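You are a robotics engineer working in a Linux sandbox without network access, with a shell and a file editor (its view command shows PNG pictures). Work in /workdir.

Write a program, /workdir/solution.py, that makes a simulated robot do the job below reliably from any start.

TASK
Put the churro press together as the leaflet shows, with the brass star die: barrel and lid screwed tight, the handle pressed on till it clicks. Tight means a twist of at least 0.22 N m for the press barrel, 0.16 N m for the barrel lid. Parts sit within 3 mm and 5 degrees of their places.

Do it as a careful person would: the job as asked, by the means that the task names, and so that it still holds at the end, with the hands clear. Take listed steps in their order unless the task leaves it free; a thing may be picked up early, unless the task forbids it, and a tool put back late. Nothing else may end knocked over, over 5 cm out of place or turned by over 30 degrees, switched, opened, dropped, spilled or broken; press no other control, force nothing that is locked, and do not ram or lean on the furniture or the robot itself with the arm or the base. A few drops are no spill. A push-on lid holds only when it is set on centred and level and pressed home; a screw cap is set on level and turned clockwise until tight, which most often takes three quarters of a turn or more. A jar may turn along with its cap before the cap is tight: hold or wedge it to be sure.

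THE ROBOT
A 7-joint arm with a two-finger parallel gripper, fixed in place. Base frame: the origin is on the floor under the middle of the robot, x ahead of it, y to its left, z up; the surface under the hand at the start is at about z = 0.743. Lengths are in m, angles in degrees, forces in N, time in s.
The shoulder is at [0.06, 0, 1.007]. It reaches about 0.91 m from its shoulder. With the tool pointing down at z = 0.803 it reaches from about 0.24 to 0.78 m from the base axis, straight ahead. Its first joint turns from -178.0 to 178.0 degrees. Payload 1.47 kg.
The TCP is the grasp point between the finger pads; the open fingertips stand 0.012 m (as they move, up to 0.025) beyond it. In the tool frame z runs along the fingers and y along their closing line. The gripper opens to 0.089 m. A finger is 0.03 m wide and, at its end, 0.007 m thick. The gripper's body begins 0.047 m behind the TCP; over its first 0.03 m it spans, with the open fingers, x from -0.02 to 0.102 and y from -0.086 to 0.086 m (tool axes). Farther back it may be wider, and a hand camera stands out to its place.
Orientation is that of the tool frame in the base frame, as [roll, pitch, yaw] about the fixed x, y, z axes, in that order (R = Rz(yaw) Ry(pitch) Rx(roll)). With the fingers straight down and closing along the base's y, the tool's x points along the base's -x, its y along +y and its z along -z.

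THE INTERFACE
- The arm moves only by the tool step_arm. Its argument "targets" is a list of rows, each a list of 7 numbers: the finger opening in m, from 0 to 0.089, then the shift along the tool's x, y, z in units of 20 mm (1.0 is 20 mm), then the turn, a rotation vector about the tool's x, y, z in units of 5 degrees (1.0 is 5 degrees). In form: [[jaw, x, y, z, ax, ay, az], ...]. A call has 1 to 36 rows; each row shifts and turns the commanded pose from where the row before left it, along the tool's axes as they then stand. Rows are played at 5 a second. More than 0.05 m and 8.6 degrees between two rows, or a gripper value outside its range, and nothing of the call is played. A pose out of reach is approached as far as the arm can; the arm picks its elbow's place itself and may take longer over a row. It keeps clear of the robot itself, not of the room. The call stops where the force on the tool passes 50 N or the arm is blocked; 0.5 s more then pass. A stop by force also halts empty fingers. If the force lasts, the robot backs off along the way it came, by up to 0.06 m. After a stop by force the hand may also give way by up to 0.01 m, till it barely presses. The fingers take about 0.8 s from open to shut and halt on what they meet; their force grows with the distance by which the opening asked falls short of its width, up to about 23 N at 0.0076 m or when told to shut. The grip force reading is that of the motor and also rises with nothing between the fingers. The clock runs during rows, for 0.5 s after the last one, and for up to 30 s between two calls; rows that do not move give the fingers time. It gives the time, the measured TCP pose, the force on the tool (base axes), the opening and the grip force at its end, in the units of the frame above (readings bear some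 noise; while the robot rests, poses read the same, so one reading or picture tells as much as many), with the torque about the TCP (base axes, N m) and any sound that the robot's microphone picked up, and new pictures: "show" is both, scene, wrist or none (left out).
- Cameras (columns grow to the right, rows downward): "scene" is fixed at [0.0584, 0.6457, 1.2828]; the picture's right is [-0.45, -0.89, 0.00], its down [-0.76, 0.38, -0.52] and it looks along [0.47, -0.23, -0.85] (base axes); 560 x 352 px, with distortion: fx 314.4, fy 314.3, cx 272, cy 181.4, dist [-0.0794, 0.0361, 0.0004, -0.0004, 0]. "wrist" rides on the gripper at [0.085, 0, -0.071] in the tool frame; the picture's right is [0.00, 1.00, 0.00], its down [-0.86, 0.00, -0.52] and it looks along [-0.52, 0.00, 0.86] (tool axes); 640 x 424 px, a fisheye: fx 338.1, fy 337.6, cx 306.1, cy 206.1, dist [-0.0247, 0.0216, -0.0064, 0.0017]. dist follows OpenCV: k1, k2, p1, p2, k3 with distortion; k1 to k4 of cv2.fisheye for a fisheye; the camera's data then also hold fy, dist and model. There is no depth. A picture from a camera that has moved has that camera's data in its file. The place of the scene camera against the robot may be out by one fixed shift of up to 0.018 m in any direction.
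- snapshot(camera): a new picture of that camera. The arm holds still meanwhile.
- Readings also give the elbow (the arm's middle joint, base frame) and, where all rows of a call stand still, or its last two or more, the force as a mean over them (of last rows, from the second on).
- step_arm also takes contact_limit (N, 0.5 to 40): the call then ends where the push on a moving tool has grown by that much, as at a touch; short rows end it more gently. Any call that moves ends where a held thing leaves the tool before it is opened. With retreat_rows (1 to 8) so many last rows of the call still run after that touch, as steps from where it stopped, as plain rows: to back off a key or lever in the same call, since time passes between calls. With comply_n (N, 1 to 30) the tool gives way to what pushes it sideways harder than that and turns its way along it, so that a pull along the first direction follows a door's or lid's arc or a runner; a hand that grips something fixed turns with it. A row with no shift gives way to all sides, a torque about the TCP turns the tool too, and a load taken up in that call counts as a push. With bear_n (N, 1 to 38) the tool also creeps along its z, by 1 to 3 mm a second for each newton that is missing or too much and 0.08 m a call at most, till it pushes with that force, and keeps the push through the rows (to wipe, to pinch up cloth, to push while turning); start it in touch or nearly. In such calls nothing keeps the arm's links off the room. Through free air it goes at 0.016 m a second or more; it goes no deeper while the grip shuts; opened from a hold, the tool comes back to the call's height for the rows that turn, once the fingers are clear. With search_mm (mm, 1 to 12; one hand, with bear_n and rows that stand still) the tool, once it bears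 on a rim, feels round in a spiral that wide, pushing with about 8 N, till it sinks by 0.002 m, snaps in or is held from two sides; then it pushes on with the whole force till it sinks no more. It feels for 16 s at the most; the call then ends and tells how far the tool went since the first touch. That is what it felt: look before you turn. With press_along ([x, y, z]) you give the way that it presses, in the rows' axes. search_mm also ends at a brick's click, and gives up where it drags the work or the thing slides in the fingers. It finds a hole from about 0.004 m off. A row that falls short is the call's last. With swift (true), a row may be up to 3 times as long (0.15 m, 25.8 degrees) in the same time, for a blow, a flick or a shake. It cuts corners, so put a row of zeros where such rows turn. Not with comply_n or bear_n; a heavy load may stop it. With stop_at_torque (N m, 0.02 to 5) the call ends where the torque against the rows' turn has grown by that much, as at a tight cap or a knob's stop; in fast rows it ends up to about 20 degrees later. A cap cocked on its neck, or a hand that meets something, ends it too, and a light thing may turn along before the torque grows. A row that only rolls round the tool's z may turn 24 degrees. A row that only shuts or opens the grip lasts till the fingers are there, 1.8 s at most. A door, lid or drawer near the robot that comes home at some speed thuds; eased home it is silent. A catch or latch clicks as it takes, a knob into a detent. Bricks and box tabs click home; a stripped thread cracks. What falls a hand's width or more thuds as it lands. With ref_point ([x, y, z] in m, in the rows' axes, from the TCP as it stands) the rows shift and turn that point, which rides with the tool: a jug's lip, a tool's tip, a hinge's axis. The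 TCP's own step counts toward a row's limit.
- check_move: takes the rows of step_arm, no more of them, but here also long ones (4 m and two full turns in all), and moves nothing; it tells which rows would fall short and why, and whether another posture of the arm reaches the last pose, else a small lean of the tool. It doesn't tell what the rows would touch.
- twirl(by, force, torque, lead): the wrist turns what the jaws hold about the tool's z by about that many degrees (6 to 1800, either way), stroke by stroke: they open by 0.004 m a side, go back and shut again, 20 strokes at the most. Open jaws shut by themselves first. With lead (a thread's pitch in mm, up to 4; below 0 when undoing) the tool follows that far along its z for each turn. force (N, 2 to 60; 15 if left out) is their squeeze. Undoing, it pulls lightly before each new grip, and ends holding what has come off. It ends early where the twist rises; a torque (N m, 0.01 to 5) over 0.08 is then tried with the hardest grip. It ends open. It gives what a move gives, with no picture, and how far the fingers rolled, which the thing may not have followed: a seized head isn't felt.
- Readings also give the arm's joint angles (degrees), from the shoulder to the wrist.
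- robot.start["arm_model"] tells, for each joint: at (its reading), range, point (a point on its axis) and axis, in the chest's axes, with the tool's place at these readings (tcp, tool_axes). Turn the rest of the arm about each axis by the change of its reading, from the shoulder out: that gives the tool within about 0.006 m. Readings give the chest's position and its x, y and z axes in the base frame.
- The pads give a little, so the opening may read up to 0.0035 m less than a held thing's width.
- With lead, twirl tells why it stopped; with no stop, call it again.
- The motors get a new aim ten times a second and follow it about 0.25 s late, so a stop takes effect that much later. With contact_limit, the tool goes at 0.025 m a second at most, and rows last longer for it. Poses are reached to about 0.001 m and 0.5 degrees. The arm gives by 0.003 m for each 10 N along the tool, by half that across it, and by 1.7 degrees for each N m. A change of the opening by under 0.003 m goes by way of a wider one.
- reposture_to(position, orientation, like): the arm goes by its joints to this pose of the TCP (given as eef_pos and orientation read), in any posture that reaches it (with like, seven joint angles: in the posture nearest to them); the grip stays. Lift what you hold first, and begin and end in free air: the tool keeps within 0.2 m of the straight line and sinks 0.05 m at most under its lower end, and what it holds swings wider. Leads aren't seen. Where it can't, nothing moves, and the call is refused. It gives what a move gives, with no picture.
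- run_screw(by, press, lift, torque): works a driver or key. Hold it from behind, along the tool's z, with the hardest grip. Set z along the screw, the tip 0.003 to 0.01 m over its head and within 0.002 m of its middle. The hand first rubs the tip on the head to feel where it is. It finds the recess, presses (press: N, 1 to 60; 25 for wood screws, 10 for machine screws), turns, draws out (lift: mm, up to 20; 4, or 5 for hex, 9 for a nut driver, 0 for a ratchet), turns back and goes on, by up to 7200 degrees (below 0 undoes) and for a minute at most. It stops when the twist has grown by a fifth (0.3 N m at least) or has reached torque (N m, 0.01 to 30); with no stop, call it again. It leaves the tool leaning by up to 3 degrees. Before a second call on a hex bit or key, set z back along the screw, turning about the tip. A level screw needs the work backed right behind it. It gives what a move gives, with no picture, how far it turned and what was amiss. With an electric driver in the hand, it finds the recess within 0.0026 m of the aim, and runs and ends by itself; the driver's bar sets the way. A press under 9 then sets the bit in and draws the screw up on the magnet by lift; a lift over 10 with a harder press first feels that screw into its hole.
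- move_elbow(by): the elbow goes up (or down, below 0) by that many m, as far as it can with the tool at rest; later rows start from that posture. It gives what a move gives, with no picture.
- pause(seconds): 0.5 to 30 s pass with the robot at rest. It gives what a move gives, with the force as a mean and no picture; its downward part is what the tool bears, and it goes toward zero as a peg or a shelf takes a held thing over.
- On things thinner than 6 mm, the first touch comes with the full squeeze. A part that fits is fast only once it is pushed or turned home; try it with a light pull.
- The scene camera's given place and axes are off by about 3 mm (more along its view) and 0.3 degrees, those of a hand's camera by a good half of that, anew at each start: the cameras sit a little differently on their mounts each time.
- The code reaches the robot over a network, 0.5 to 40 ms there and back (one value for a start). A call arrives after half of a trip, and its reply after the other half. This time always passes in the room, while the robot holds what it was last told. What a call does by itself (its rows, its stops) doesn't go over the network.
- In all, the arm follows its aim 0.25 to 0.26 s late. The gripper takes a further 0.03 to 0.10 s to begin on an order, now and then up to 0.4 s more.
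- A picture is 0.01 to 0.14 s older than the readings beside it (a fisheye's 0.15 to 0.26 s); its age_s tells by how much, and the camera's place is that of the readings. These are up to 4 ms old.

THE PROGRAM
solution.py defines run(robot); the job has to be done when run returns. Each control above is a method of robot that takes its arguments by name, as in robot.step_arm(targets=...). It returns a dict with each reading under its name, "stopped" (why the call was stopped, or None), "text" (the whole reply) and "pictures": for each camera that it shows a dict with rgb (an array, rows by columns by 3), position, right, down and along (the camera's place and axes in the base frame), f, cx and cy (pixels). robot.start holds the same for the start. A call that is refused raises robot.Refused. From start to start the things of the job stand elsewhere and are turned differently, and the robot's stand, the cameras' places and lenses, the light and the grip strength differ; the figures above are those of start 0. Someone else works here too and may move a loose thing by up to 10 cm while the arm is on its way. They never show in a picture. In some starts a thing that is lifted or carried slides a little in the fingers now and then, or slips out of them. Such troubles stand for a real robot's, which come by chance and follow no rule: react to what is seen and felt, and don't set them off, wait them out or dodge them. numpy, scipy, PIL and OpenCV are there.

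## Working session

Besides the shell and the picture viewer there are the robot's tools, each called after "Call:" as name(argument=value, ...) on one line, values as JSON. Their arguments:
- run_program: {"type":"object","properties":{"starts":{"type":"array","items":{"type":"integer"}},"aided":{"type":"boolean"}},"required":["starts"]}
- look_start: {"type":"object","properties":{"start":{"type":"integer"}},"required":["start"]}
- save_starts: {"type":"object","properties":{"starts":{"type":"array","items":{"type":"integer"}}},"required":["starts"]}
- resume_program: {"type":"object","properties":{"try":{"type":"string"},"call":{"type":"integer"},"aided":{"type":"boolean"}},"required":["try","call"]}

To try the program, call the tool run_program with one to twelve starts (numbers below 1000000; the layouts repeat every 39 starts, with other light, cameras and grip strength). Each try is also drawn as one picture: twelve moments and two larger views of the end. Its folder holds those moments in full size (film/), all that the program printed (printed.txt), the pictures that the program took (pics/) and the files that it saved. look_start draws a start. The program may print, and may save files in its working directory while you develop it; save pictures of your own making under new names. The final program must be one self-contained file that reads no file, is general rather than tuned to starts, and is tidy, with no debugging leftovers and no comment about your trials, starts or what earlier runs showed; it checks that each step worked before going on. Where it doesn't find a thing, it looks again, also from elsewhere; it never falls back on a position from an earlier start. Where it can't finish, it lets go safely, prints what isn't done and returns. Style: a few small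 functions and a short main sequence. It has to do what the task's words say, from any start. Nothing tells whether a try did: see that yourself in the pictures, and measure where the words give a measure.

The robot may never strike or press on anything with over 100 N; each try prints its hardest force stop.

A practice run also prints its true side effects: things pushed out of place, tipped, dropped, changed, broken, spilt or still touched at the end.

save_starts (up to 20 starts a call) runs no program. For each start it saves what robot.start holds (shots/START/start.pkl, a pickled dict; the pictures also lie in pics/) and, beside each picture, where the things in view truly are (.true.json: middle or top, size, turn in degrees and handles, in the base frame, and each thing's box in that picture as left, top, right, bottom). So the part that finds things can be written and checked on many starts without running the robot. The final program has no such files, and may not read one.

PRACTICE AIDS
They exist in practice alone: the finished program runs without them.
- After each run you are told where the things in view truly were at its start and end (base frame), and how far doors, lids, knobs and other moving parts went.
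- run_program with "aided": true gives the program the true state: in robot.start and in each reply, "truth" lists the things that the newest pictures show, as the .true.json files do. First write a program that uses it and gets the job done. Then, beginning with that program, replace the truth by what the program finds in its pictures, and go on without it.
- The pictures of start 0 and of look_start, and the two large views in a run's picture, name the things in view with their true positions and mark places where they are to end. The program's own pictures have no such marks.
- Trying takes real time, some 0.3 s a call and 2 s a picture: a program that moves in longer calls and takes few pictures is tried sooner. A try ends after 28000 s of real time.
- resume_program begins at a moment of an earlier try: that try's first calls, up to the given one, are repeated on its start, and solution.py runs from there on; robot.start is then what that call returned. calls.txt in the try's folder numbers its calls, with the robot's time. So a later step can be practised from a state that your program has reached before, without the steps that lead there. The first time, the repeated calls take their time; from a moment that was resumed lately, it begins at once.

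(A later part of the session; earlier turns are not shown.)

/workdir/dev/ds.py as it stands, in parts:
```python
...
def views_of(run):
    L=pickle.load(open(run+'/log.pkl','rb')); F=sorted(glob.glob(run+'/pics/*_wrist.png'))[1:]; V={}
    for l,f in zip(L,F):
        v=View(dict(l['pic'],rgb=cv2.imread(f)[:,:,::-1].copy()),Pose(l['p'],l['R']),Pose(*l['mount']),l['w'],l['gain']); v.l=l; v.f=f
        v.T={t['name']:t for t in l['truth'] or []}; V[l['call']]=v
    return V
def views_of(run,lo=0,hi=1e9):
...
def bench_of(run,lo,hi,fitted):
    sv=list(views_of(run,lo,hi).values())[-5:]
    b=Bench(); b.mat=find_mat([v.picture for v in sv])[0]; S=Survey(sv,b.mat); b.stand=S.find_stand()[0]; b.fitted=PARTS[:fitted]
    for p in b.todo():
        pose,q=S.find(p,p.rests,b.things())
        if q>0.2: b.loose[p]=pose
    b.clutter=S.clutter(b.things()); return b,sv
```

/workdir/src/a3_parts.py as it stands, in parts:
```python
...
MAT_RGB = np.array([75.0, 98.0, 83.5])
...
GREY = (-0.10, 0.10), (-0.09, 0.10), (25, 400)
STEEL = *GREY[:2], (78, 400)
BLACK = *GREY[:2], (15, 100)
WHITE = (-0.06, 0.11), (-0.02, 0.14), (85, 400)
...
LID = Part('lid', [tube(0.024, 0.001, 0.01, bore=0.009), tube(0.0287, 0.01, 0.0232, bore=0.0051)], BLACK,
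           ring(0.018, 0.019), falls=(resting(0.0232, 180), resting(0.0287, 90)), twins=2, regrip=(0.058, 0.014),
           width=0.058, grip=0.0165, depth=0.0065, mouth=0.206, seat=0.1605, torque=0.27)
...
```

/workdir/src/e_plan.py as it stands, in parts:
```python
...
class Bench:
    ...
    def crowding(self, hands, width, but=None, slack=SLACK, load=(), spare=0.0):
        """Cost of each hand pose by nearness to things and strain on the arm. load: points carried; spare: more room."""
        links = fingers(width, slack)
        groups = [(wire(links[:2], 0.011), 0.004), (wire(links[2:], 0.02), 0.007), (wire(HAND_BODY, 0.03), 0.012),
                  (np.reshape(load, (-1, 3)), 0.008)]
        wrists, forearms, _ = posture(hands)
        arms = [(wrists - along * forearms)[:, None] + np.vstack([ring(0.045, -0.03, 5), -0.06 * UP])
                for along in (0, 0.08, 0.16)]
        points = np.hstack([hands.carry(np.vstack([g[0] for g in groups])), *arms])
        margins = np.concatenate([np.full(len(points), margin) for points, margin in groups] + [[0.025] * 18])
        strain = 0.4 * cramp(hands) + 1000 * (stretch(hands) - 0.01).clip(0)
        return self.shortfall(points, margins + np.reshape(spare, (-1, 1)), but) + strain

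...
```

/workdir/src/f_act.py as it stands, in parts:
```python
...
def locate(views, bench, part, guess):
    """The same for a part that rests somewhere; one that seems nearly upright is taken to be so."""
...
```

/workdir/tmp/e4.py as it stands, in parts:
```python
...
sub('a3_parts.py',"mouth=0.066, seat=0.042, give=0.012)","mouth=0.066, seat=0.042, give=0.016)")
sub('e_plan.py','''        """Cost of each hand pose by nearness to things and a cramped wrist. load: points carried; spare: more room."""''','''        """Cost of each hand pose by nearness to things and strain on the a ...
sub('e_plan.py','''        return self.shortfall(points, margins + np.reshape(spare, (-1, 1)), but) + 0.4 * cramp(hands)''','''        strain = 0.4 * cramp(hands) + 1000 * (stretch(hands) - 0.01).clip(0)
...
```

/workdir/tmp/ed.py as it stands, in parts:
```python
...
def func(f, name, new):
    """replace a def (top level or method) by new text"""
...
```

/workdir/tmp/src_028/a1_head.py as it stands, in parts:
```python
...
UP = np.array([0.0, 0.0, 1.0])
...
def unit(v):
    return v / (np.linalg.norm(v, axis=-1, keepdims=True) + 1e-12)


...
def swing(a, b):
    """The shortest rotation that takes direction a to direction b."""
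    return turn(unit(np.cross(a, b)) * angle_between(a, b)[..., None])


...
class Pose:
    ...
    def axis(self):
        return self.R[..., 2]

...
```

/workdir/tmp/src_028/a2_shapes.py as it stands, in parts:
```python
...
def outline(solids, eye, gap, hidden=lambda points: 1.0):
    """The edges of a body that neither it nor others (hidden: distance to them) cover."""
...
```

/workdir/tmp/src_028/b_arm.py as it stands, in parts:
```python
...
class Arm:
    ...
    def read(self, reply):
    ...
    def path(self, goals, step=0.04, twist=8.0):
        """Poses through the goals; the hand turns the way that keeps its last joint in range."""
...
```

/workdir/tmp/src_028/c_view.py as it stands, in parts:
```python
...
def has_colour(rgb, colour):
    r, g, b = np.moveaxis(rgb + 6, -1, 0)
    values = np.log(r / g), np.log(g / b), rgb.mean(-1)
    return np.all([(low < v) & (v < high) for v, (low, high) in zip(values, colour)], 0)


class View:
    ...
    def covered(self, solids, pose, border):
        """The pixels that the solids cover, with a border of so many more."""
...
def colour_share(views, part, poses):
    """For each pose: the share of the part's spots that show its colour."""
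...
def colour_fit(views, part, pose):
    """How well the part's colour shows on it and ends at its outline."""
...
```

```bash
cd /workdir; for s in 53 62; do echo == $s; grep -n "" runs/030_start$s/notes.txt | sed 's/^[0-9]*://' | awk '$1>=60 && $1<=230' | grep -E "TROUBLE|truth|star die" | cut -c1-170 | head -24; done; grep -E "handle" runs/030_start54/notes.txt | tail -12 | cut -c1-170; cat dev/sabcfg.py
```

```text
== 53
76 101s TROUBLE a move fell short: row 13: the held thing left the tool
85 118s truth barrel seal [0.3, 0.302, 0.753] -> [0.319, 0.516, 0.808] tilt 18
97 129s refound star die 0.6368 [0.0547 0.4438 0.7419 t3.5 y45.0] err(-0.6 1.1 -1.1) T t0 y-71.0
171 219s truth barrel seal [0.314, 0.507, 0.841] -> [0.316, 0.509, 0.799] tilt 0
186 238s truth star die [0.056, 0.442, 0.759] -> [0.0, 0.498, 0.759] tilt 0
191 245s located star die 0 [0.0593 0.4462 0.7505 t7.2 y44.5] err(58.7 -53.7 7.3) T t0 y-81.0
191 245s TROUBLE the star die is not where it was
209 265s refound star die 0.628 [-0.0004 0.4989 0.7423 t1.4 y45.0] err(-0.2 0.6 -0.7) T t0 y-81.0
225 296s located star die 0.6535 [0.0004 0.4986 0.7427 t0.0 y45.0] err(0.4 0.6 -0.3) T t0 y-81.0
225 296s plan star die 0 0
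== 62
96 116s truth barrel seal [0.409, 0.526, 0.84] -> [0.408, 0.525, 0.799] tilt 0
117 146s located star die 0.6384 [0.1250 0.4691 0.7427 t0.0 y45.0] err(0.0 0.1 -0.3) T t0 y134.0
117 146s plan star die 0.1 0
123 152s located star die 0.6574 [0.1252 0.4691 0.7427 t0.0 y45.0] err(0.2 0.1 -0.3) T t0 y134.0
140 170s TROUBLE a move fell short: row 8: the held thing left the tool
146 181s truth star die [0.125, 0.469, 0.759] -> [0.131, 0.471, 0.759] tilt 0
158 191s refound star die 0.5913 [0.1300 0.4707 0.7425 t0.8 y45.0] err(-1.0 -0.1 -0.5) T t0 y134.0
174 229s located star die 0.6431 [0.1311 0.4707 0.7431 t0.0 y45.0] err(0.1 -0.3 0.1) T t0 y134.0
174 229s plan star die 0.1 0
180 235s truth star die [0.131, 0.471, 0.759] -> [0.178, 0.415, 0.759] tilt 0
180 235s located star die 0 [0.1311 0.4707 0.7431 t0.0 y45.0] err(-46.9 55.7 0.1) T t0 y135.0
180 235s TROUBLE the star die is not where it was
198 259s refound star die 0.6118 [0.1771 0.4146 0.7426 t1.6 y45.0] err(-0.5 -0.4 -0.4) T t0 y135.0
214 291s located star die 0.6023 [0.1770 0.4141 0.7439 t0.0 y45.0] err(-1.0 -0.9 0.9) T t0 y135.0
214 291s plan star die 0 0
220 296s located star die 0.6341 [0.1770 0.4143 0.7438 t0.0 y45.0] err(-1.0 -0.7 0.8) T t0 y135.0
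16 17s found handle 0.5781 [0.5579 0.3251 0.7415 t0.7 y74.3] err(1.0 1.1 -1.0) T t0 y-106.0
196 231s refound handle 0.5606 [0.5569 0.3235 0.7430 t0.5 y74.3] err(-0.2 -0.5 0.5) T t0 y-106.0
513 711s located handle 0.4906 [0.5568 0.3239 0.7426 t0.0 y74.3] err(-0.2 -0.1 0.1) T t0 y-106.0
513 711s plan handle 0.3 0
519 719s located handle 0.4993 [0.5567 0.3238 0.7428 t0.0 y74.2] err(-0.3 -0.2 0.3) T t0 y-106.0
543 745s held handle 0.5788 [0.4034 0.3926 0.9795 t1.7 y142.7] err(-0.3 0.4 1.0) T t0 y-37.0 (1.2 0.4 -1.3)
552 758s lowered handle 0.0005875 (-0.2 0.0 0.1) row 7: contact
560 765s truth wooden handle [0.404, 0.392, 0.989] -> [0.404, 0.39, 0.948] tilt 0
565 774s inspect handle 0.581 [0.4044 0.3905 0.9371 t0.0 y117.8] err(0.4 0.5 -0.4) T t0 y-62.0
602 824s inspect handle 0.5092 [0.4044 0.3901 0.9365 t0.0 y143.2] err(0.4 0.1 -1.0) T t0 y-36.0
733 1074s inspect handle 0.5432 [0.4045 0.3899 0.9369 t0.0 y-36.6] err(0.5 -0.1 -0.6) T t0 y-36.0
SABCFG='''
SAB={}
ASKEW={53:14,54:-25}
DROP={55:{'lid':[(0.15,50)],'drip dish':[(0.15,55)]},57:{'lid':[(0.2,35)],'drip dish':[(0.2,40)]},58:{'handle':[(0.07,60,120)]}}
'''
```

```bash
cd /workdir; cp -r src tmp/src_030; python - <<'E'
import sys; sys.path.insert(0,'/workdir/tmp'); from ed import *
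func('src/c_view.py','colour_fit','''def colour_fit(views, part, pose):
    """How well the part's colour shows on it and ends at its outline."""
    share = colour_share(views, part, pose)[0]
    if part.colour in (GREY, STEEL, WHITE, BLACK) and abs(pose.axis[2]) < 0.7:
        return max(share, 0.5)      # on its side, such a part mirrors the mat
    if part.colour in (GREY, STEEL, WHITE):
        return share
    around = [v.rgb[v.covered(part.solids, pose, 7) & ~v.covered(part.solids, pose, 3) & (v.free > 0)] for v in views]
    return share * (1 - has_colour(np.vstack(around + [MAT_RGB]), part.colour).mean())
''')
E
cat > tmp/v55.py <<'E'
exec(open('/workdir/dev/ds.py').read())
V=views_of('030_start55',493,560)
b,sv=bench_of('030_start55',481,492,4)
guess=Pose(np.array([0.4085,0.3041,0.7725]),swing(UP,unit(np.array([0.398,0.31,0.772])-[0.4085,0.3041,0.772])))
b.loose.pop(LID,None)
for cs in ((498,503),(538,543),(509,514)):
    pose,q=locate([V[c] for c in cs],b,LID,guess); print(cs,pose.p,q)
E
python tmp/v55.py; ./build.sh final; python tmp/lint.py; cat src/a2_shapes.py
```

```text
(498, 503) [0.4084 0.3039 0.7718] 0.0
(538, 543) [0.4084 0.3039 0.7719] 0.0
(509, 514) [0.409  0.304  0.7717] 0.1388015870393479
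1599 solution.py
long 897 121 """Cost of each hand pose by nearness to things and strain on the arm.


# ---------------------------------------------------------------- shapes

class Solid:
    """A box; with a bore given, a tube about z; with a floor's thickness too, a cup."""

    def __init__(self, low, high, bore=None, floor=0.0):
        self.centre, self.half = np.add(high, low) / 2, np.subtract(high, low) / 2
        self.bore, self.floor = bore, floor

    def raised(self, by):
        return Solid(self.centre - self.half + by * UP, self.centre + self.half + by * UP, self.bore, self.floor)

    def distance(self, points):
        q = np.abs(points - self.centre)
        if self.bore is None:
            q = q - self.half
        else:
            rho = np.hypot(q[..., 0], q[..., 1])
            hollow = self.bore - rho if self.bore else -1
            if self.floor:
                hollow = np.minimum(hollow, points[..., 2] - self.centre[2] + self.half[2] - self.floor)
            q = np.stack([np.maximum(rho - self.half[0], hollow), q[..., 2] - self.half[2]], -1)
        return np.linalg.norm(np.maximum(q, 0), axis=-1) + np.minimum(q.max(-1), 0)

    def edges(self, eye, gap):
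        """Points, about gap apart, and tangents of the rims and outlines seen from eye.
        A box's edge between two faces that both show is left out, for it is rounded."""
        def line(a, b):
            count = int(np.linalg.norm(b - a) / gap) + 1
            return a + np.outer((np.arange(count) + 0.5) / count, b - a), np.tile(unit(b - a), (count, 1))

        def rim(radius, z):
            angles = np.linspace(0, 360, int(6.3 * radius / gap) + 6, endpoint=False)
            return radius * level(angles) + z * UP, level(angles + 90)

        (radius, _, z), toward = self.half, eye - self.centre
        if self.bore is None:
            corners = np.array(list(product((-1, 1), repeat=3)))
            found = [line(a * self.half, b * self.half) for a, b in combinations(corners, 2)
                     if (a != b).sum() == 1 and ((a + b) / 2 * toward > self.half).sum() < 2]
        else:
            spread = np.degrees(np.arccos(min(1.0, radius / (np.hypot(*toward[:2]) + 1e-9))))
            sides = radius * level(heading(toward) + np.array([-spread, spread]))
            found = [rim(r, h) for r, low in ((radius, -z), (self.bore, self.floor - z)) if r for h in (low, z)]
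            found += [line(side - z * UP, side + z * UP) for side in sides if spread]
        return np.vstack([f[0] for f in found]) + self.centre, np.vstack([f[1] for f in found])


def tube(radius, low, high, bore=0.0, floor=0.0, x=0.0):
    return Solid((x - radius, -radius, low), (x + radius, radius, high), bore, floor)


def distance(solids, points):
    return np.min([solid.distance(points) for solid in solids], 0)


def outline(solids, eye, gap, hidden=lambda points: 1.0):
    """The edges of a body that neither it nor others (hidden: distance to them) cover."""
    points, tangents = (np.vstack(v) for v in zip(*(solid.edges(eye, gap) for solid in solids)))
    rays = points[:, None] + unit(eye - points)[:, None] * np.geomspace(0.0004, 0.16, 60)[:, None]
    seen = distance(solids, rays).min(1) > -0.0001
    seen &= np.broadcast_to(hidden(rays[:, 15:]), rays[:, 15:, 0].shape).min(1) > 0
    return points[seen], tangents[seen]


def nearest(things, points):
    """Distance of points from the nearest of the things, each a part with its pose."""
    gaps = np.ones(points.shape[:-1])
    for part, pose in things:
        local = pose.local(points)
        near = (np.abs(local[..., :2]).max(-1) < 0.14) & (local[..., 2] < part.height + 0.04)
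        gaps[near] = np.minimum(gaps[near], distance(part.solids, local[near]))
    return gaps


def fingers(width, slack=0.0):
    """The fingers and their links in the tool frame, tips first; slack: how much wider each may open."""
    y, z, out = width / 2, fingertip(width), width / 2 + slack
    boxes = [(0.015, y, out + 0.007, z - 0.02, z), (0.015, y, out + 0.013, z - 0.045, z - 0.018),
             (0.016, y, out + 0.026, z - 0.07, z - 0.045), (0.018, y / 2, out * 0.6 + 0.058, -0.08, z - 0.068)]
    return [Solid((-x, min(side * a, side * b), low), (x, max(side * a, side * b), high))
            for x, a, b, low, high in boxes for side in (-1, 1)]


HAND_BODY = [Solid((-0.026, -0.05, -0.09), (0.026, 0.05, -0.05)),
             Solid((-0.038, -0.05, -0.15), (0.038, 0.05, -0.09)),
             Solid((-0.054, -0.018, -0.12), (-0.038, 0.018, -0.075)),
             Solid((0.07, -0.022, -0.105), (0.106, 0.022, -0.056)),
             tube(0.046, -0.2, -0.15), tube(0.046, -0.28, -0.24)]


def wire(solids, gap):
    return np.vstack([solid.edges(solid.centre, gap)[0] for solid in solids])Traceback (most recent call last):
  File "<stdin>", line 2, in <module>
  File "/workdir/tmp/ed.py", line 7, in func
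    f='/workdir/src/'+f; L=open(f).read().split('\n')
                           ~~~~^^^
FileNotFoundError: [Errno 2] No such file or directory: '/workdir/src/src/c_view.py'
```

```bash
cd /workdir; python - <<'E'
import sys; sys.path.insert(0,'/workdir/tmp'); from ed import *
func('c_view.py','colour_fit','''def colour_fit(views, part, pose):
    """How well the part's colour shows on it and ends at its outline."""
    share = colour_share(views, part, pose)[0]
    if part.colour in (GREY, STEEL, WHITE, BLACK) and abs(pose.axis[2]) < 0.7:
        return max(share, 0.5)      # on its side, such a part mirrors the mat
    if part.colour in (GREY, STEEL, WHITE):
        return share
    around = [v.rgb[v.covered(part.solids, pose, 7) & ~v.covered(part.solids, pose, 3) & (v.free > 0)] for v in views]
    return share * (1 - has_colour(np.vstack(around + [MAT_RGB]), part.colour).mean())
''')
sub('e_plan.py','"""Cost of each hand pose by nearness to things and strain on the arm. load: points carried; spare: more room."""','"""Cost of each hand pose by nearness to things and strain on the arm.\n        load: points that it carries; spare: more room to keep."""')
E
python tmp/v55.py; ./build.sh final; python tmp/lint.py; diff -r src tmp/src_030; grep -n "note" solution.py
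```

```text
(498, 503) [0.4084 0.3039 0.7718] 0.3562802729818957
(538, 543) [0.4084 0.3039 0.7719] 0.3783120290238332
(509, 514) [0.409  0.304  0.7717] 0.33999306373490923
1602 solution.py
diff -r src/c_view.py tmp/src_030/c_view.py
89,90d88
<     if part.colour in (GREY, STEEL, WHITE, BLACK) and abs(pose.axis[2]) < 0.7:
<         return max(share, 0.5)      # on its side, such a part mirrors the mat
92c90
<         return share
---
>         return max(share, 0.5 * (abs(pose.axis[2]) < 0.7))      # on its side, steel mirrors the mat
diff -r src/e_plan.py tmp/src_030/e_plan.py
104,105c104
<         """Cost of each hand pose by nearness to things and strain on the arm.
<         load: points that it carries; spare: more room to keep."""
---
>         """Cost of each hand pose by nearness to things and strain on the arm. load: points carried; spare: more room."""
1365:    """Puts a part that is still in the fingers down on the mat, or notes that it has slipped out."""
```

Call:
run_program(starts=[195,196,197,198,199,200,202,203,204,205,206,207])

```text
start 195: the program ran to its end; ended at 1752 s after 1203 calls; force stops 1, the hardest at 83 N; side effects: none; picture: runs/031_start195/film.png
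truly, at the start (base frame, m): churro press stand middle [0.359, 0.443, 0.776], turned -46.0 degrees; barrel seal middle [0.318, 0.302, 0.75], turned -54.0 degrees; star die middle [0.053, 0.429, 0.758], turned 117.0 degrees; press plunger middle [0.171, 0.699, 0.806], turned -155.0 degrees; drip dish middle [0.158, 0.329, 0.751], turned -65.0 degrees; press barrel middle [0.209, 0.405, 0.798], turned -139.0 degrees; barrel lid middle [0.448, 0.316, 0.754], turned 5.0 degrees; wooden handle middle [0.305, 0.194, 0.753], turned 121.0 degrees; round die middle [0.162, 0.459, 0.763], turned -45.0 degrees; descaler tub middle [0.068, 0.673, 0.76], turned -39.0 degrees; scourer pack middle [-0.011, 0.59, 0.757], turned 48.0 degrees; churro press leaflet middle [0.489, 0.707, 0.873], turned -44.0 degrees; test strip pack middle [0.006, 0.735, 0.752], turned 46.0 degrees; rinse aid bottle middle [0.081, 0.802, 0.773], turned -41.0 degrees
truly, at the end (base frame, m): churro press stand middle [0.493, 0.362, 0.776], turned -139.0 degrees; barrel seal middle [0.509, 0.343, 0.799], turned -94.0 degrees; drip dish middle [0.511, 0.343, 0.763], turned -11.0 degrees; press barrel middle [0.51, 0.343, 0.856], turned 126.0 degrees; barrel lid middle [0.51, 0.343, 0.915], turned -74.0 degrees; wooden handle middle [0.51, 0.343, 0.948], turned 41.0 degrees; short divider middle [0.728, 0.147, 0.77], turned 45.0 degrees; churro press leaflet middle [0.489, 0.707, 0.873], turned -44.0 degrees
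truly, parts that move: brown carton right bottom flap turns from 90 (shut) to 0 (open) degrees: -0 at the start, -0 to -0 on the way, -0 at the end; brown carton right wall turns from 90 (shut) to 0 (open) degrees: 2 at the start, 2 to 2 on the way, 2 at the end; brown carton back bottom flap turns from 90 (shut) to 0 (open) degrees: 0 at the start, 0 to 0 on the way, 0 at the end; brown carton right top flap turns from 90 (shut) to 0 (open) degrees: -0 at the start, -0 to -0 on the way, -0 at the end; brown carton back wall turns from 90 (shut) to 0 (open) degrees: 178 at the start, 178 to 178 on the way, 178 at the end; brown carton back top flap turns from 90 (shut) to 0 (open) degrees: 0 at the start, 0 to 0 on the way, 0 at the end
Taking stock again: the stand is not where it was
Taking stock again: the seal would not go in
Taking stock again: a move fell short: stopped in row 24: the held thing left the tool; the commanded pose is now the measured one
Taking stock again: the star die has to be stood up first
Taking stock again: a move fell short: stopped in row 9: the held thing left the tool; the commanded pose is now the measured one
Taking stock again: the handle has to be stood up first
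Taking stock again: the handle would not go in
The churro press is put together.

start 196: the program ran to its end; ended at 1225 s after 848 calls; force stops 0; side effects: none; picture: runs/031_start196/film.png
truly, at the start (base frame, m): churro press stand middle [0.389, 0.378, 0.776], turned 148.0 degrees; barrel seal middle [0.484, 0.259, 0.753], turned -45.0 degrees; star die middle [0.303, 0.598, 0.759], turned 177.0 degrees; press plunger middle [0.5, 0.585, 0.809], turned -20.0 degrees; drip dish middle [0.537, 0.198, 0.751], turned -50.0 degrees; press barrel middle [0.329, 0.696, 0.797], turned 116.0 degrees; barrel lid middle [0.554, 0.44, 0.754], turned -99.0 degrees; wooden handle middle [0.439, 0.197, 0.753], turned 151.0 degrees; round die middle [0.303, 0.459, 0.763], turned -45.0 degrees; scourer pack middle [0.13, 0.59, 0.757], turned 48.0 degrees; descaler tub middle [0.209, 0.673, 0.76], turned -39.0 degrees; tablet pack middle [0.063, 0.65, 0.758], turned 43.0 degrees
truly, at the end (base frame, m): churro press stand middle [0.389, 0.377, 0.776], turned 148.0 degrees; barrel seal middle [0.377, 0.356, 0.799], turned -40.0 degrees; drip dish middle [0.375, 0.357, 0.763], turned -44.0 degrees; press barrel middle [0.376, 0.356, 0.856], turned 108.0 degrees; barrel lid middle [0.376, 0.356, 0.915], turned -100.0 degrees; wooden handle middle [0.376, 0.356, 0.948], turned 148.0 degrees; round die middle [0.303, 0.459, 0.763], turned -45.0 degrees
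truly, parts that move: brown carton right wall turns from 90 (shut) to 0 (open) degrees: 2 at the start, 2 to 2 on the way, 2 at the end; brown carton right top flap turns from 90 (shut) to 0 (open) degrees: -0 at the start, -0 to -0 on the way, -0 at the end
Taking stock again: the lid did not come up with the hand
Taking stock again: a move fell short: stopped in row 9: the held thing left the tool; the commanded pose is now the measured one
The churro press is put together.

start 197: the program ran to its end; ended at 948 s after 644 calls; force stops 0; side effects: none; picture: runs/031_start197/film.png
truly, at the start (base frame, m): churro press stand middle [0.536, 0.048, 0.776], turned -87.0 degrees; barrel seal middle [0.375, -0.083, 0.753], turned -94.0 degrees; star die middle [0.601, 0.278, 0.759], turned 150.0 degrees; press plunger middle [0.548, 0.196, 0.809], turned -12.0 degrees; drip dish middle [0.341, -0.197, 0.751], turned -112.0 degrees; press barrel middle [0.599, -0.105, 0.798], turned 7.0 degrees; barrel lid middle [0.337, 0.002, 0.754], turned 96.0 degrees; wooden handle middle [0.499, -0.149, 0.753], turned -113.0 degrees; round die middle [0.389, 0.16, 0.763], turned -90.0 degrees; scourer pack middle [0.359, 0.375, 0.757], turned 3.0 degrees; descaler tub middle [0.474, 0.378, 0.76], turned -84.0 degrees
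truly, at the end (base frame, m): churro press stand middle [0.536, 0.049, 0.776], turned -88.0 degrees; barrel seal middle [0.561, 0.05, 0.799], turned -95.0 degrees; drip dish middle [0.562, 0.05, 0.763], turned -143.0 degrees; press barrel middle [0.561, 0.049, 0.856], turned 6.0 degrees; barrel lid middle [0.561, 0.049, 0.915], turned 99.0 degrees; wooden handle middle [0.561, 0.05, 0.948], turned -88.0 degrees; churro press leaflet middle [0.806, 0.043, 0.873], turned -91.0 degrees; round die middle [0.389, 0.16, 0.763], turned -90.0 degrees
truly, parts that move: brown carton right top flap turns from 90 (shut) to 0 (open) degrees: -0 at the start, -0 to -0 on the way, -0 at the end
Taking stock again: the lid is not where it was
The churro press is put together.

start 198: the program ran to its end; ended at 996 s after 728 calls; force stops 0; side effects: none; picture: runs/031_start198/film.png
truly, at the start (base frame, m): churro press stand middle [0.4, 0.6, 0.776], turned -151.0 degrees; barrel seal middle [0.305, 0.415, 0.745], turned -25.0 degrees; star die middle [0.296, 0.524, 0.759], turned 127.0 degrees; press plunger middle [0.088, 0.565, 0.809], turned -11.0 degrees; drip dish middle [0.437, 0.287, 0.751], turned 139.0 degrees; press barrel middle [0.23, 0.686, 0.798], turned 46.0 degrees; barrel lid middle [0.512, 0.502, 0.754], turned 178.0 degrees; wooden handle middle [0.439, 0.423, 0.753], turned -63.0 degrees; round die middle [0.197, 0.565, 0.763], turned -45.0 degrees
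truly, at the end (base frame, m): churro press stand middle [0.387, 0.573, 0.776], turned -165.0 degrees; barrel seal middle [0.394, 0.55, 0.799], turned -26.0 degrees; press barrel middle [0.394, 0.549, 0.856], turned 36.0 degrees; barrel lid middle [0.394, 0.549, 0.915], turned 179.0 degrees; wooden handle middle [0.393, 0.549, 0.948], turned 15.0 degrees; round die middle [0.197, 0.565, 0.763], turned -45.0 degrees; churro press leaflet middle [0.534, 0.796, 0.873], turned -46.0 degrees
truly, parts that move: brown carton back wall turns from 90 (shut) to 0 (open) degrees: 178 at the start, 178 to 178 on the way, 178 at the end; brown carton right wall turns from 90 (shut) to 0 (open) degrees: 2 at the start, 2 to 2 on the way, 2 at the end; brown carton right top flap turns from 90 (shut) to 0 (open) degrees: -0 at the start, -0 to -0 on the way, -0 at the end; brown carton right bottom flap turns from 90 (shut) to 0 (open) degrees: -0 at the start, -0 to -0 on the way, -0 at the end; brown carton back bottom flap turns from 90 (shut) to 0 (open) degrees: 0 at the start, 0 to 0 on the way, 0 at the end
The churro press is put together.

start 199: the program ran to its end; ended at 1023 s after 788 calls; force stops 0; side effects: none; picture: runs/031_start199/film.png
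truly, at the start (base frame, m): churro press stand middle [0.382, 0.43, 0.776], turned 139.0 degrees; barrel seal middle [0.518, 0.303, 0.745], turned -22.0 degrees; star die middle [0.154, 0.436, 0.757], turned -161.0 degrees; press plunger middle [0.256, 0.728, 0.806], turned -46.0 degrees; drip dish middle [0.576, 0.393, 0.751], turned -18.0 degrees; press barrel middle [0.109, 0.528, 0.797], turned -71.0 degrees; barrel lid middle [0.443, 0.576, 0.754], turned -90.0 degrees; wooden handle middle [0.429, 0.189, 0.753], turned 105.0 degrees; round die middle [0.268, 0.494, 0.763], turned -45.0 degrees; scourer pack middle [0.095, 0.625, 0.757], turned 48.0 degrees; descaler tub middle [0.174, 0.709, 0.76], turned -39.0 degrees; tablet pack middle [0.028, 0.685, 0.758], turned 43.0 degrees; test strip pack middle [0.112, 0.77, 0.752], turned 46.0 degrees
truly, at the end (base frame, m): churro press stand middle [0.382, 0.429, 0.776], turned 138.0 degrees; barrel seal middle [0.365, 0.411, 0.799], turned -21.0 degrees; drip dish middle [0.365, 0.41, 0.763], turned 61.0 degrees; press barrel middle [0.365, 0.411, 0.856], turned -78.0 degrees; barrel lid middle [0.365, 0.411, 0.915], turned -84.0 degrees; wooden handle middle [0.365, 0.411, 0.948], turned 138.0 degrees; round die middle [0.268, 0.494, 0.763], turned -45.0 degrees
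truly, parts that move: brown carton right bottom flap turns from 90 (shut) to 0 (open) degrees: -0 at the start, -0 to -0 on the way, -0 at the end; brown carton right wall turns from 90 (shut) to 0 (open) degrees: 2 at the start, 2 to 2 on the way, 2 at the end; brown carton right top flap turns from 90 (shut) to 0 (open) degrees: -0 at the start, -0 to -0 on the way, -0 at the end
The churro press is put together.

start 200: the program ran to its end; ended at 861 s after 611 calls; force stops 0; side effects: none; picture: runs/031_start200/film.png
truly, at the start (base frame, m): churro press stand middle [0.366, 0.494, 0.776], turned -56.0 degrees; barrel seal middle [0.419, 0.268, 0.745], turned -22.0 degrees; star die middle [0.234, 0.276, 0.759], turned -168.0 degrees; press plunger middle [0.165, 0.704, 0.806], turned -70.0 degrees; drip dish middle [0.549, 0.325, 0.751], turned -51.0 degrees; press barrel middle [0.165, 0.347, 0.798], turned -57.0 degrees; barrel lid middle [0.347, 0.161, 0.754], turned -130.0 degrees; wooden handle middle [0.506, 0.427, 0.753], turned -36.0 degrees; round die middle [0.162, 0.459, 0.763], turned -45.0 degrees
truly, at the end (base frame, m): churro press stand middle [0.366, 0.494, 0.776], turned -57.0 degrees; barrel seal middle [0.387, 0.508, 0.799], turned -25.0 degrees; drip dish middle [0.387, 0.508, 0.763], turned 146.0 degrees; press barrel middle [0.387, 0.508, 0.856], turned -72.0 degrees; barrel lid middle [0.387, 0.508, 0.915], turned -127.0 degrees; wooden handle middle [0.387, 0.508, 0.948], turned -57.0 degrees; churro press leaflet middle [0.552, 0.653, 0.873], turned -47.0 degrees; round die middle [0.162, 0.459, 0.763], turned -45.0 degrees
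truly, parts that move: brown carton back wall turns from 90 (shut) to 0 (open) degrees: 178 at the start, 178 to 178 on the way, 178 at the end; brown carton right bottom flap turns from 90 (shut) to 0 (open) degrees: -0 at the start, -0 to -0 on the way, -0 at the end; brown carton right top flap turns from 90 (shut) to 0 (open) degrees: -0 at the start, -0 to -0 on the way, -0 at the end; brown carton right wall turns from 90 (shut) to 0 (open) degrees: 2 at the start, 2 to 2 on the way, 2 at the end
The churro press is put together.

start 202: the program ran to its end; ended at 923 s after 645 calls; force stops 0; side effects: none; picture: runs/031_start202/film.png
truly, at the start (base frame, m): churro press stand middle [0.521, -0.228, 0.776], turned 120.0 degrees; barrel seal middle [0.297, -0.231, 0.753], turned -131.0 degrees; star die middle [0.482, 0.053, 0.759], turned -8.0 degrees; press plunger middle [0.611, -0.026, 0.809], turned 30.0 degrees; drip dish middle [0.371, -0.336, 0.751], turned 49.0 degrees; press barrel middle [0.418, -0.019, 0.798], turned -21.0 degrees; barrel lid middle [0.424, -0.461, 0.754], turned -65.0 degrees; wooden handle middle [0.292, -0.415, 0.753], turned 98.0 degrees; round die middle [0.494, -0.056, 0.763], turned -135.0 degrees; churro press leaflet middle [0.75, -0.358, 0.873], turned -134.0 degrees; descaler tub middle [0.709, 0.038, 0.76], turned -129.0 degrees
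truly, at the end (base frame, m): churro press stand middle [0.521, -0.228, 0.776], turned 119.0 degrees; barrel seal middle [0.498, -0.239, 0.799], turned -129.0 degrees; drip dish middle [0.499, -0.24, 0.763], turned 71.0 degrees; press barrel middle [0.499, -0.24, 0.856], turned -29.0 degrees; barrel lid middle [0.499, -0.24, 0.915], turned -33.0 degrees; wooden handle middle [0.499, -0.24, 0.948], turned 118.0 degrees; round die middle [0.494, -0.056, 0.763], turned -135.0 degrees; churro press leaflet middle [0.75, -0.358, 0.873], turned -134.0 degrees
truly, parts that move: brown carton right bottom flap turns from 90 (shut) to 0 (open) degrees: -0 at the start, -0 to -0 on the way, -0 at the end; brown carton right wall turns from 90 (shut) to 0 (open) degrees: 2 at the start, 2 to 2 on the way, 2 at the end; brown carton back bottom flap turns from 90 (shut) to 0 (open) degrees: 0 at the start, 0 to 0 on the way, 0 at the end
The churro press is put together.

start 203: the program ran to its end; ended at 1017 s after 743 calls; force stops 0; side effects: none; picture: runs/031_start203/film.png
truly, at the start (base frame, m): churro press stand middle [0.417, 0.485, 0.776], turned -38.0 degrees; barrel seal middle [0.412, 0.308, 0.749], turned -38.0 degrees; star die middle [0.303, 0.413, 0.759], turned 178.0 degrees; press plunger middle [0.297, 0.302, 0.809], turned -129.0 degrees; drip dish middle [0.485, 0.358, 0.751], turned -136.0 degrees; press barrel middle [0.219, 0.622, 0.798], turned -128.0 degrees; barrel lid middle [0.594, 0.333, 0.754], turned 174.0 degrees; wooden handle middle [0.164, 0.422, 0.753], turned -27.0 degrees; scourer pack middle [0.059, 0.59, 0.757], turned 48.0 degrees; round die middle [0.233, 0.459, 0.763], turned -45.0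 degrees; tablet pack middle [-0.008, 0.65, 0.758], turned 43.0 degrees; descaler tub middle [0.139, 0.673, 0.76], turned -39.0 degrees; test strip pack middle [0.077, 0.735, 0.752], turned 46.0 degrees
truly, at the end (base frame, m): churro press stand middle [0.419, 0.533, 0.776], turned -38.0 degrees; barrel seal middle [0.435, 0.553, 0.799], turned -43.0 degrees; press barrel middle [0.435, 0.553, 0.856], turned -145.0 degrees; barrel lid middle [0.435, 0.553, 0.915], turned 168.0 degrees; wooden handle middle [0.435, 0.552, 0.948], turned -38.0 degrees; churro press leaflet middle [0.633, 0.649, 0.873], turned -39.0 degrees; round die middle [0.233, 0.459, 0.763], turned -45.0 degrees
truly, parts that move: brown carton right top flap turns from 90 (shut) to 0 (open) degrees: -0 at the start, -0 to -0 on the way, -0 at the end; brown carton right wall turns from 90 (shut) to 0 (open) degrees: 2 at the start, 2 to 2 on the way, 2 at the end; brown carton right bottom flap turns from 90 (shut) to 0 (open) degrees: -0 at the start, -0 to -0 on the way, -0 at the end
Taking stock again: the stand is not where it was
The churro press is put together.

start 204: the program ran to its end; ended at 978 s after 708 calls; force stops 0; side effects: none; picture: runs/031_start204/film.png
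truly, at the start (base frame, m): churro press stand middle [0.345, 0.598, 0.776], turned -50.0 degrees; barrel seal middle [0.37, 0.425, 0.75], turned -41.0 degrees; star die middle [0.049, 0.663, 0.761], turned 46.0 degrees; press plunger middle [0.263, 0.503, 0.809], turned -165.0 degrees; drip dish middle [0.201, 0.42, 0.751], turned -160.0 degrees; press barrel middle [0.224, 0.776, 0.798], turned 81.0 degrees; barrel lid middle [0.484, 0.532, 0.754], turned -166.0 degrees; wooden handle middle [0.431, 0.329, 0.753], turned 129.0 degrees; round die middle [0.162, 0.6, 0.763], turned -45.0 degrees
truly, at the end (base frame, m): churro press stand middle [0.336, 0.579, 0.776], turned -55.0 degrees; barrel seal middle [0.357, 0.594, 0.799], turned -32.0 degrees; press barrel middle [0.356, 0.594, 0.856], turned 70.0 degrees; barrel lid middle [0.356, 0.594, 0.915], turned -161.0 degrees; wooden handle middle [0.356, 0.593, 0.948], turned 126.0 degrees; round die middle [0.162, 0.6, 0.763], turned -45.0 degrees; churro press leaflet middle [0.507, 0.832, 0.873], turned -48.0 degrees
truly, parts that move: brown carton back bottom flap turns from 90 (shut) to 0 (open) degrees: 0 at the start, 0 to 0 on the way, 0 at the end; brown carton back wall turns from 90 (shut) to 0 (open) degrees: 178 at the start, 178 to 178 on the way, 178 at the end; brown carton right bottom flap turns from 90 (shut) to 0 (open) degrees: -0 at the start, -0 to -0 on the way, -0 at the end; brown carton right wall turns from 90 (shut) to 0 (open) degrees: 2 at the start, 2 to 2 on the way, 2 at the end; brown carton right top flap turns from 90 (shut) to 0 (open) degrees: -0 at the start, -0 to -0 on the way, -0 at the end
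The churro press is put together.

start 205: the program ran to its end; ended at 986 s after 702 calls; force stops 0; side effects: none; picture: runs/031_start205/film.png
truly, at the start (base frame, m): churro press stand middle [0.318, 0.538, 0.776], turned -39.0 degrees; barrel seal middle [0.356, 0.347, 0.745], turned -60.0 degrees; star die middle [0.11, 0.765, 0.756], turned 161.0 degrees; press plunger middle [0.152, 0.618, 0.809], turned 173.0 degrees; drip dish middle [0.246, 0.224, 0.75], turned -48.0 degrees; press barrel middle [0.447, 0.438, 0.798], turned -152.0 degrees; barrel lid middle [0.172, 0.476, 0.754], turned 148.0 degrees; wooden handle middle [0.114, 0.394, 0.753], turned 12.0 degrees; round die middle [0.091, 0.53, 0.763], turned -45.0 degrees; scourer pack middle [-0.082, 0.66, 0.757], turned 48.0 degrees
truly, at the end (base frame, m): churro press stand middle [0.318, 0.538, 0.776], turned -40.0 degrees; barrel seal middle [0.334, 0.557, 0.799], turned -65.0 degrees; press barrel middle [0.334, 0.557, 0.856], turned -168.0 degrees; barrel lid middle [0.334, 0.557, 0.915], turned 145.0 degrees; wooden handle middle [0.334, 0.557, 0.948], turned -40.0 degrees; churro press leaflet middle [0.444, 0.722, 0.873], turned -45.0 degrees; round die middle [0.091, 0.53, 0.763], turned -45.0 degrees
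truly, parts that move: brown carton right top flap turns from 90 (shut) to 0 (open) degrees: -0 at the start, -0 to -0 on the way, -0 at the end; brown carton right wall turns from 90 (shut) to 0 (open) degrees: 2 at the start, 2 to 2 on the way, 2 at the end
Taking stock again: a move fell short: stopped in row 22: the held thing left the tool; the commanded pose is now the measured one
The churro press is put together.

start 206: the program ran to its end; ended at 929 s after 652 calls; force stops 0; side effects: none; picture: runs/031_start206/film.png
truly, at the start (base frame, m): churro press stand middle [0.54, 0.001, 0.776], turned -169.0 degrees; barrel seal middle [0.382, -0.094, 0.753], turned -92.0 degrees; star die middle [0.596, 0.261, 0.759], turned -92.0 degrees; press plunger middle [0.314, 0.24, 0.809], turned 50.0 degrees; drip dish middle [0.307, -0.188, 0.751], turned 46.0 degrees; press barrel middle [0.474, 0.153, 0.798], turned -165.0 degrees; barrel lid middle [0.338, 0.07, 0.754], turned 174.0 degrees; wooden handle middle [0.469, -0.175, 0.753], turned -132.0 degrees; round die middle [0.389, 0.16, 0.763], turned -90.0 degrees; descaler tub middle [0.474, 0.378, 0.76], turned -84.0 degrees; scourer pack middle [0.359, 0.375, 0.757], turned 3.0 degrees; churro press leaflet middle [0.783, 0.065, 0.873], turned -85.0 degrees; test strip pack middle [0.474, 0.465, 0.752], turned 1.0 degrees; rinse aid bottle middle [0.574, 0.46, 0.773], turned -86.0 degrees; tablet pack middle [0.354, 0.465, 0.758], turned -2.0 degrees
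truly, at the end (base frame, m): churro press stand middle [0.539, 0.001, 0.776], turned -170.0 degrees; barrel seal middle [0.543, -0.024, 0.799], turned -95.0 degrees; drip dish middle [0.543, -0.024, 0.763], turned 129.0 degrees; press barrel middle [0.543, -0.023, 0.856], turned 172.0 degrees; barrel lid middle [0.543, -0.023, 0.915], turned 173.0 degrees; wooden handle middle [0.543, -0.023, 0.948], turned 11.0 degrees; churro press leaflet middle [0.783, 0.065, 0.873], turned -85.0 degrees; round die middle [0.389, 0.16, 0.763], turned -90.0 degrees
truly, parts that move: brown carton back top flap turns from 90 (shut) to 0 (open) degrees: 0 at the start, 0 to 0 on the way, 0 at the end; brown carton right top flap turns from 90 (shut) to 0 (open) degrees: -0 at the start, -0 to -0 on the way, -0 at the end; brown carton back bottom flap turns from 90 (shut) to 0 (open) degrees: 0 at the start, 0 to 0 on the way, 0 at the end; brown carton right wall turns from 90 (shut) to 0 (open) degrees: 2 at the start, 2 to 2 on the way, 2 at the end; brown carton right bottom flap turns from 90 (shut) to 0 (open) degrees: -0 at the start, -0 to -0 on the way, -0 at the end
The churro press is put together.

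start 207: the program ran to its end; ended at 1229 s after 819 calls; force stops 0; side effects: none; picture: runs/031_start207/film.png
truly, at the start (base frame, m): churro press stand middle [0.389, 0.5, 0.776], turned -32.0 degrees; barrel seal middle [0.46, 0.297, 0.745], turned -44.0 degrees; star die middle [0.186, 0.397, 0.759], turned -37.0 degrees; press plunger middle [0.293, 0.39, 0.809], turned 152.0 degrees; drip dish middle [0.565, 0.347, 0.751], turned -133.0 degrees; press barrel middle [0.27, 0.662, 0.798], turned -11.0 degrees; barrel lid middle [0.486, 0.394, 0.754], turned -156.0 degrees; wooden handle middle [0.496, 0.183, 0.753], turned 172.0 degrees
truly, at the end (base frame, m): churro press stand middle [0.389, 0.5, 0.776], turned -33.0 degrees; barrel seal middle [0.403, 0.52, 0.799], turned -39.0 degrees; drip dish middle [0.403, 0.522, 0.763], turned -155.0 degrees; press barrel middle [0.403, 0.521, 0.856], turned -20.0 degrees; barrel lid middle [0.403, 0.521, 0.915], turned -151.0 degrees; wooden handle middle [0.402, 0.52, 0.948], turned 147.0 degrees; churro press leaflet middle [0.591, 0.658, 0.873], turned -37.0 degrees; round die middle [0.233, 0.459, 0.763], turned -45.0 degrees; descaler tub middle [0.139, 0.673, 0.76], turned -39.0 degrees
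truly, parts that move: brown carton right top flap turns from 90 (shut) to 0 (open) degrees: -0 at the start, -0 to -0 on the way, -0 at the end; brown carton right wall turns from 90 (shut) to 0 (open) degrees: 2 at the start, 2 to 2 on the way, 2 at the end
Taking stock again: the seal is not where it was
Taking stock again: a move fell short: stopped in row 2: the held thing left the tool; the commanded pose is now the measured one
Taking stock again: a move fell short: stopped in row 12: the held thing left the tool; the commanded pose is now the measured one
Taking stock again: a move fell short: stopped in row 26: the held thing left the tool; the commanded pose is now the measured one
The churro press is put together.
```

View /workdir/runs/031_start195/film.png

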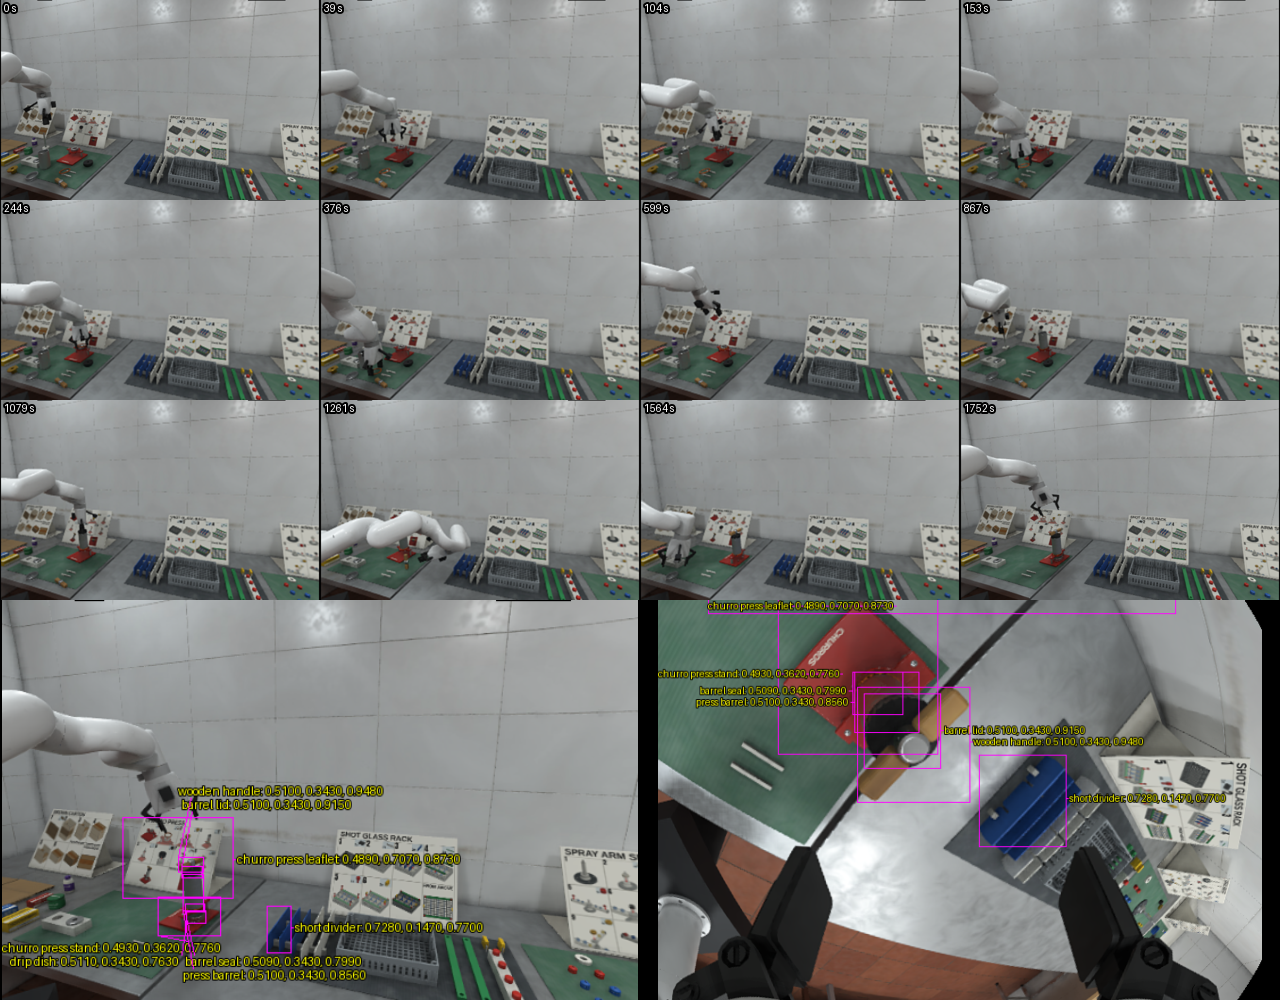

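```bash
cd /workdir; cp solution.py tmp/final_031.py; ls runs/031_start195 runs/031_start195/film; head -5 runs/031_start195/calls.txt | cut -c1-300; grep -nE "stopped|force" runs/031_start195/calls.txt | cut -c1-220 | head -50
```

```text
runs/031_start195:
calls.txt
film
film.png
pics
printed.txt
solution.py

runs/031_start195/film:
00_0s.png
01_39s.png
02_104s.png
03_153s.png
04_244s.png
05_376s.png
06_599s.png
07_867s.png
08_1079s.png
09_1261s.png
10_1564s.png
11_1752s.png
1 1.2 s step_arm
2 5.5 s step_arm
3 6.2 s step_arm
4 6.2 s snapshot
5 8.0 s step_arm
```

```bash
cd /workdir/runs/031_start195; awk '$2>=1150 && $2<=1420' calls.txt | awk '{printf "%s:%s:%s ", $1,$2,substr($4,1,5)}'; echo; ls pics | tail -5; cat printed.txt; python - <<'E'
import json,glob,os
fs=sorted(glob.glob('pics/*_wrist.json'),key=lambda f:int(os.path.basename(f).split('_')[0]))
print(len(fs)); print(open(fs[-1]).read()[:600])
E
```

```text
806:1153.1:step_ 807:1153.8:step_ 808:1153.8:snaps 809:1155.3:step_ 810:1156.1:step_ 811:1156.1:snaps 812:1157.8:step_ 813:1158.5:step_ 814:1158.5:snaps 815:1160.3:step_ 816:1161.0:step_ 817:1161.0:snaps 818:1162.8:step_ 819:1163.5:step_ 820:1163.5:snaps 821:1181.0:step_ 822:1181.1:check 823:1186.2:step_ 824:1188.7:step_ 825:1189.4:step_ 826:1189.4:snaps 827:1189.6:check 828:1194.7:step_ 829:1195.4:step_ 830:1196.1:step_ 831:1196.1:snaps 832:1196.3:check 833:1204.0:step_ 834:1205.1:step_ 835:1205.8:step_ 836:1206.6:step_ 837:1206.6:snaps 838:1206.7:check 839:1213.4:step_ 840:1214.3:step_ 841:1215.1:step_ 842:1215.1:snaps 843:1224.8:step_ 844:1224.8:check 845:1230.2:step_ 846:1231.1:step_ 847:1231.8:step_ 848:1231.8:snaps 849:1234.2:step_ 850:1234.9:step_ 851:1235.7:step_ 852:1236.4:step_ 853:1237.1:step_ 854:1237.8:step_ 855:1240.7:step_ 856:1241.4:step_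 857:1242.1:step_ 858:1242.8:step_ 859:1243.6:step_ 860:1244.7:step_ 861:1246.4:step_ 862:1246.6:check 863:1251.1:step_ 864:1252.8:step_ 865:1255.0:step_ 866:1255.9:step_ 867:1257.4:step_ 868:1260.9:step_ 869:1262.4:step_ 870:1265.1:step_ 871:1269.4:step_ 872:1270.1:step_ 873:1270.1:snaps 874:1271.9:step_ 875:1272.6:step_ 876:1272.6:snaps 877:1274.4:step_ 878:1275.1:step_ 879:1275.1:snaps 880:1276.8:step_ 881:1277.6:step_ 882:1277.6:snaps 883:1279.3:step_ 884:1280.0:step_ 885:1280.0:snaps 886:1298.4:step_ 887:1298.5:check 888:1302.2:step_ 889:1304.8:step_ 890:1305.5:step_ 891:1305.5:snaps 892:1305.7:check 893:1310.8:step_ 894:1311.5:step_ 895:1312.2:step_ 896:1312.2:snaps 897:1312.4:check 898:1320.1:step_ 899:1321.2:step_ 900:1321.9:step_ 901:1322.6:step_ 902:1322.6:snaps 903:1322.8:check 904:1328.9:step_ 905:1329.8:step_ 906:1330.5:step_ 907:1330.5:snaps 908:1337.8:step_ 909:1337.8:check 910:1343.0:step_ 911:1345.1:step_ 912:1345.8:step_ 913:1345.8:snaps 914:1347.9:step_ 915:1348.7:step_ 916:1349.4:step_ 917:1350.1:step_ 918:1350.8:step_ 919:1351.5:step_ 920:1352.2:step_ 921:1352.9:step_ 922:1355.8:step_ 923:1356.5:step_ 924:1357.3:step_ 925:1358.0:step_ 926:1358.7:step_ 927:1359.4:step_ 928:1360.1:step_ 929:1360.8:step_ 930:1361.5:step_ 931:1362.6:step_ 932:1364.3:step_ 933:1365.5:move_ 934:1365.6:check 935:1371.9:step_ 936:1372.6:step_ 937:1373.3:step_ 938:1373.3:snaps 939:1375.8:step_ 940:1376.6:step_ 941:1377.3:step_ 942:1378.0:step_ 943:1378.7:step_ 944:1379.4:step_ 945:1380.1:step_ 946:1380.8:step_ 947:1382.9:step_ 948:1383.0:check 949:1384.7:step_ 950:1385.4:step_ 951:1386.1:step_ 952:1386.1:snaps 953:1388.6:step_ 954:1389.3:step_ 955:1390.0:step_ 956:1390.7:step_ 957:1391.5:step_ 958:1392.2:step_ 959:1392.9:step_ 960:1393.6:step_ 961:1395.6:step_ 962:1396.9:step_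 963:1397.0:check 964:1398.7:step_ 965:1399.8:step_ 966:1400.5:step_ 967:1400.5:snaps 968:1403.0:step_ 969:1403.7:step_ 970:1404.4:step_ 971:1405.1:step_ 972:1405.8:step_ 973:1406.6:step_ 974:1407.3:step_ 975:1408.0:step_ 976:1410.0:step_ 977:1411.3:step_ 978:1411.5:check 979:1413.2:step_ 980:1414.1:step_ 981:1414.8:step_ 982:1414.8:snaps 983:1417.2:step_ 984:1417.9:step_ 985:1418.8:step_ 986:1419.5:step_ 
961_wrist.png
967_wrist.json
967_wrist.png
992_wrist.json
992_wrist.png
Taking stock again: the stand is not where it was
Taking stock again: the seal would not go in
Taking stock again: a move fell short: stopped in row 24: the held thing left the tool; the commanded pose is now the measured one
Taking stock again: the star die has to be stood up first
Taking stock again: a move fell short: stopped in row 9: the held thing left the tool; the commanded pose is now the measured one
Taking stock again: the handle has to be stood up first
Taking stock again: the handle would not go in
The churro press is put together.
136
{"position": [0.4633, 0.4298, 1.0885], "right": [0.9442, -0.0006, 0.3293], "down": [-0.1713, -0.8549, 0.4897], "along": [0.2813, -0.5188, -0.8073], "f": 338.1, "cx": 306.1, "cy": 206.1, "fy": 337.6, "dist": [-0.0247, 0.0216, -0.0064, 0.0017], "model": "fisheye", "age_s": 0.196}
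```

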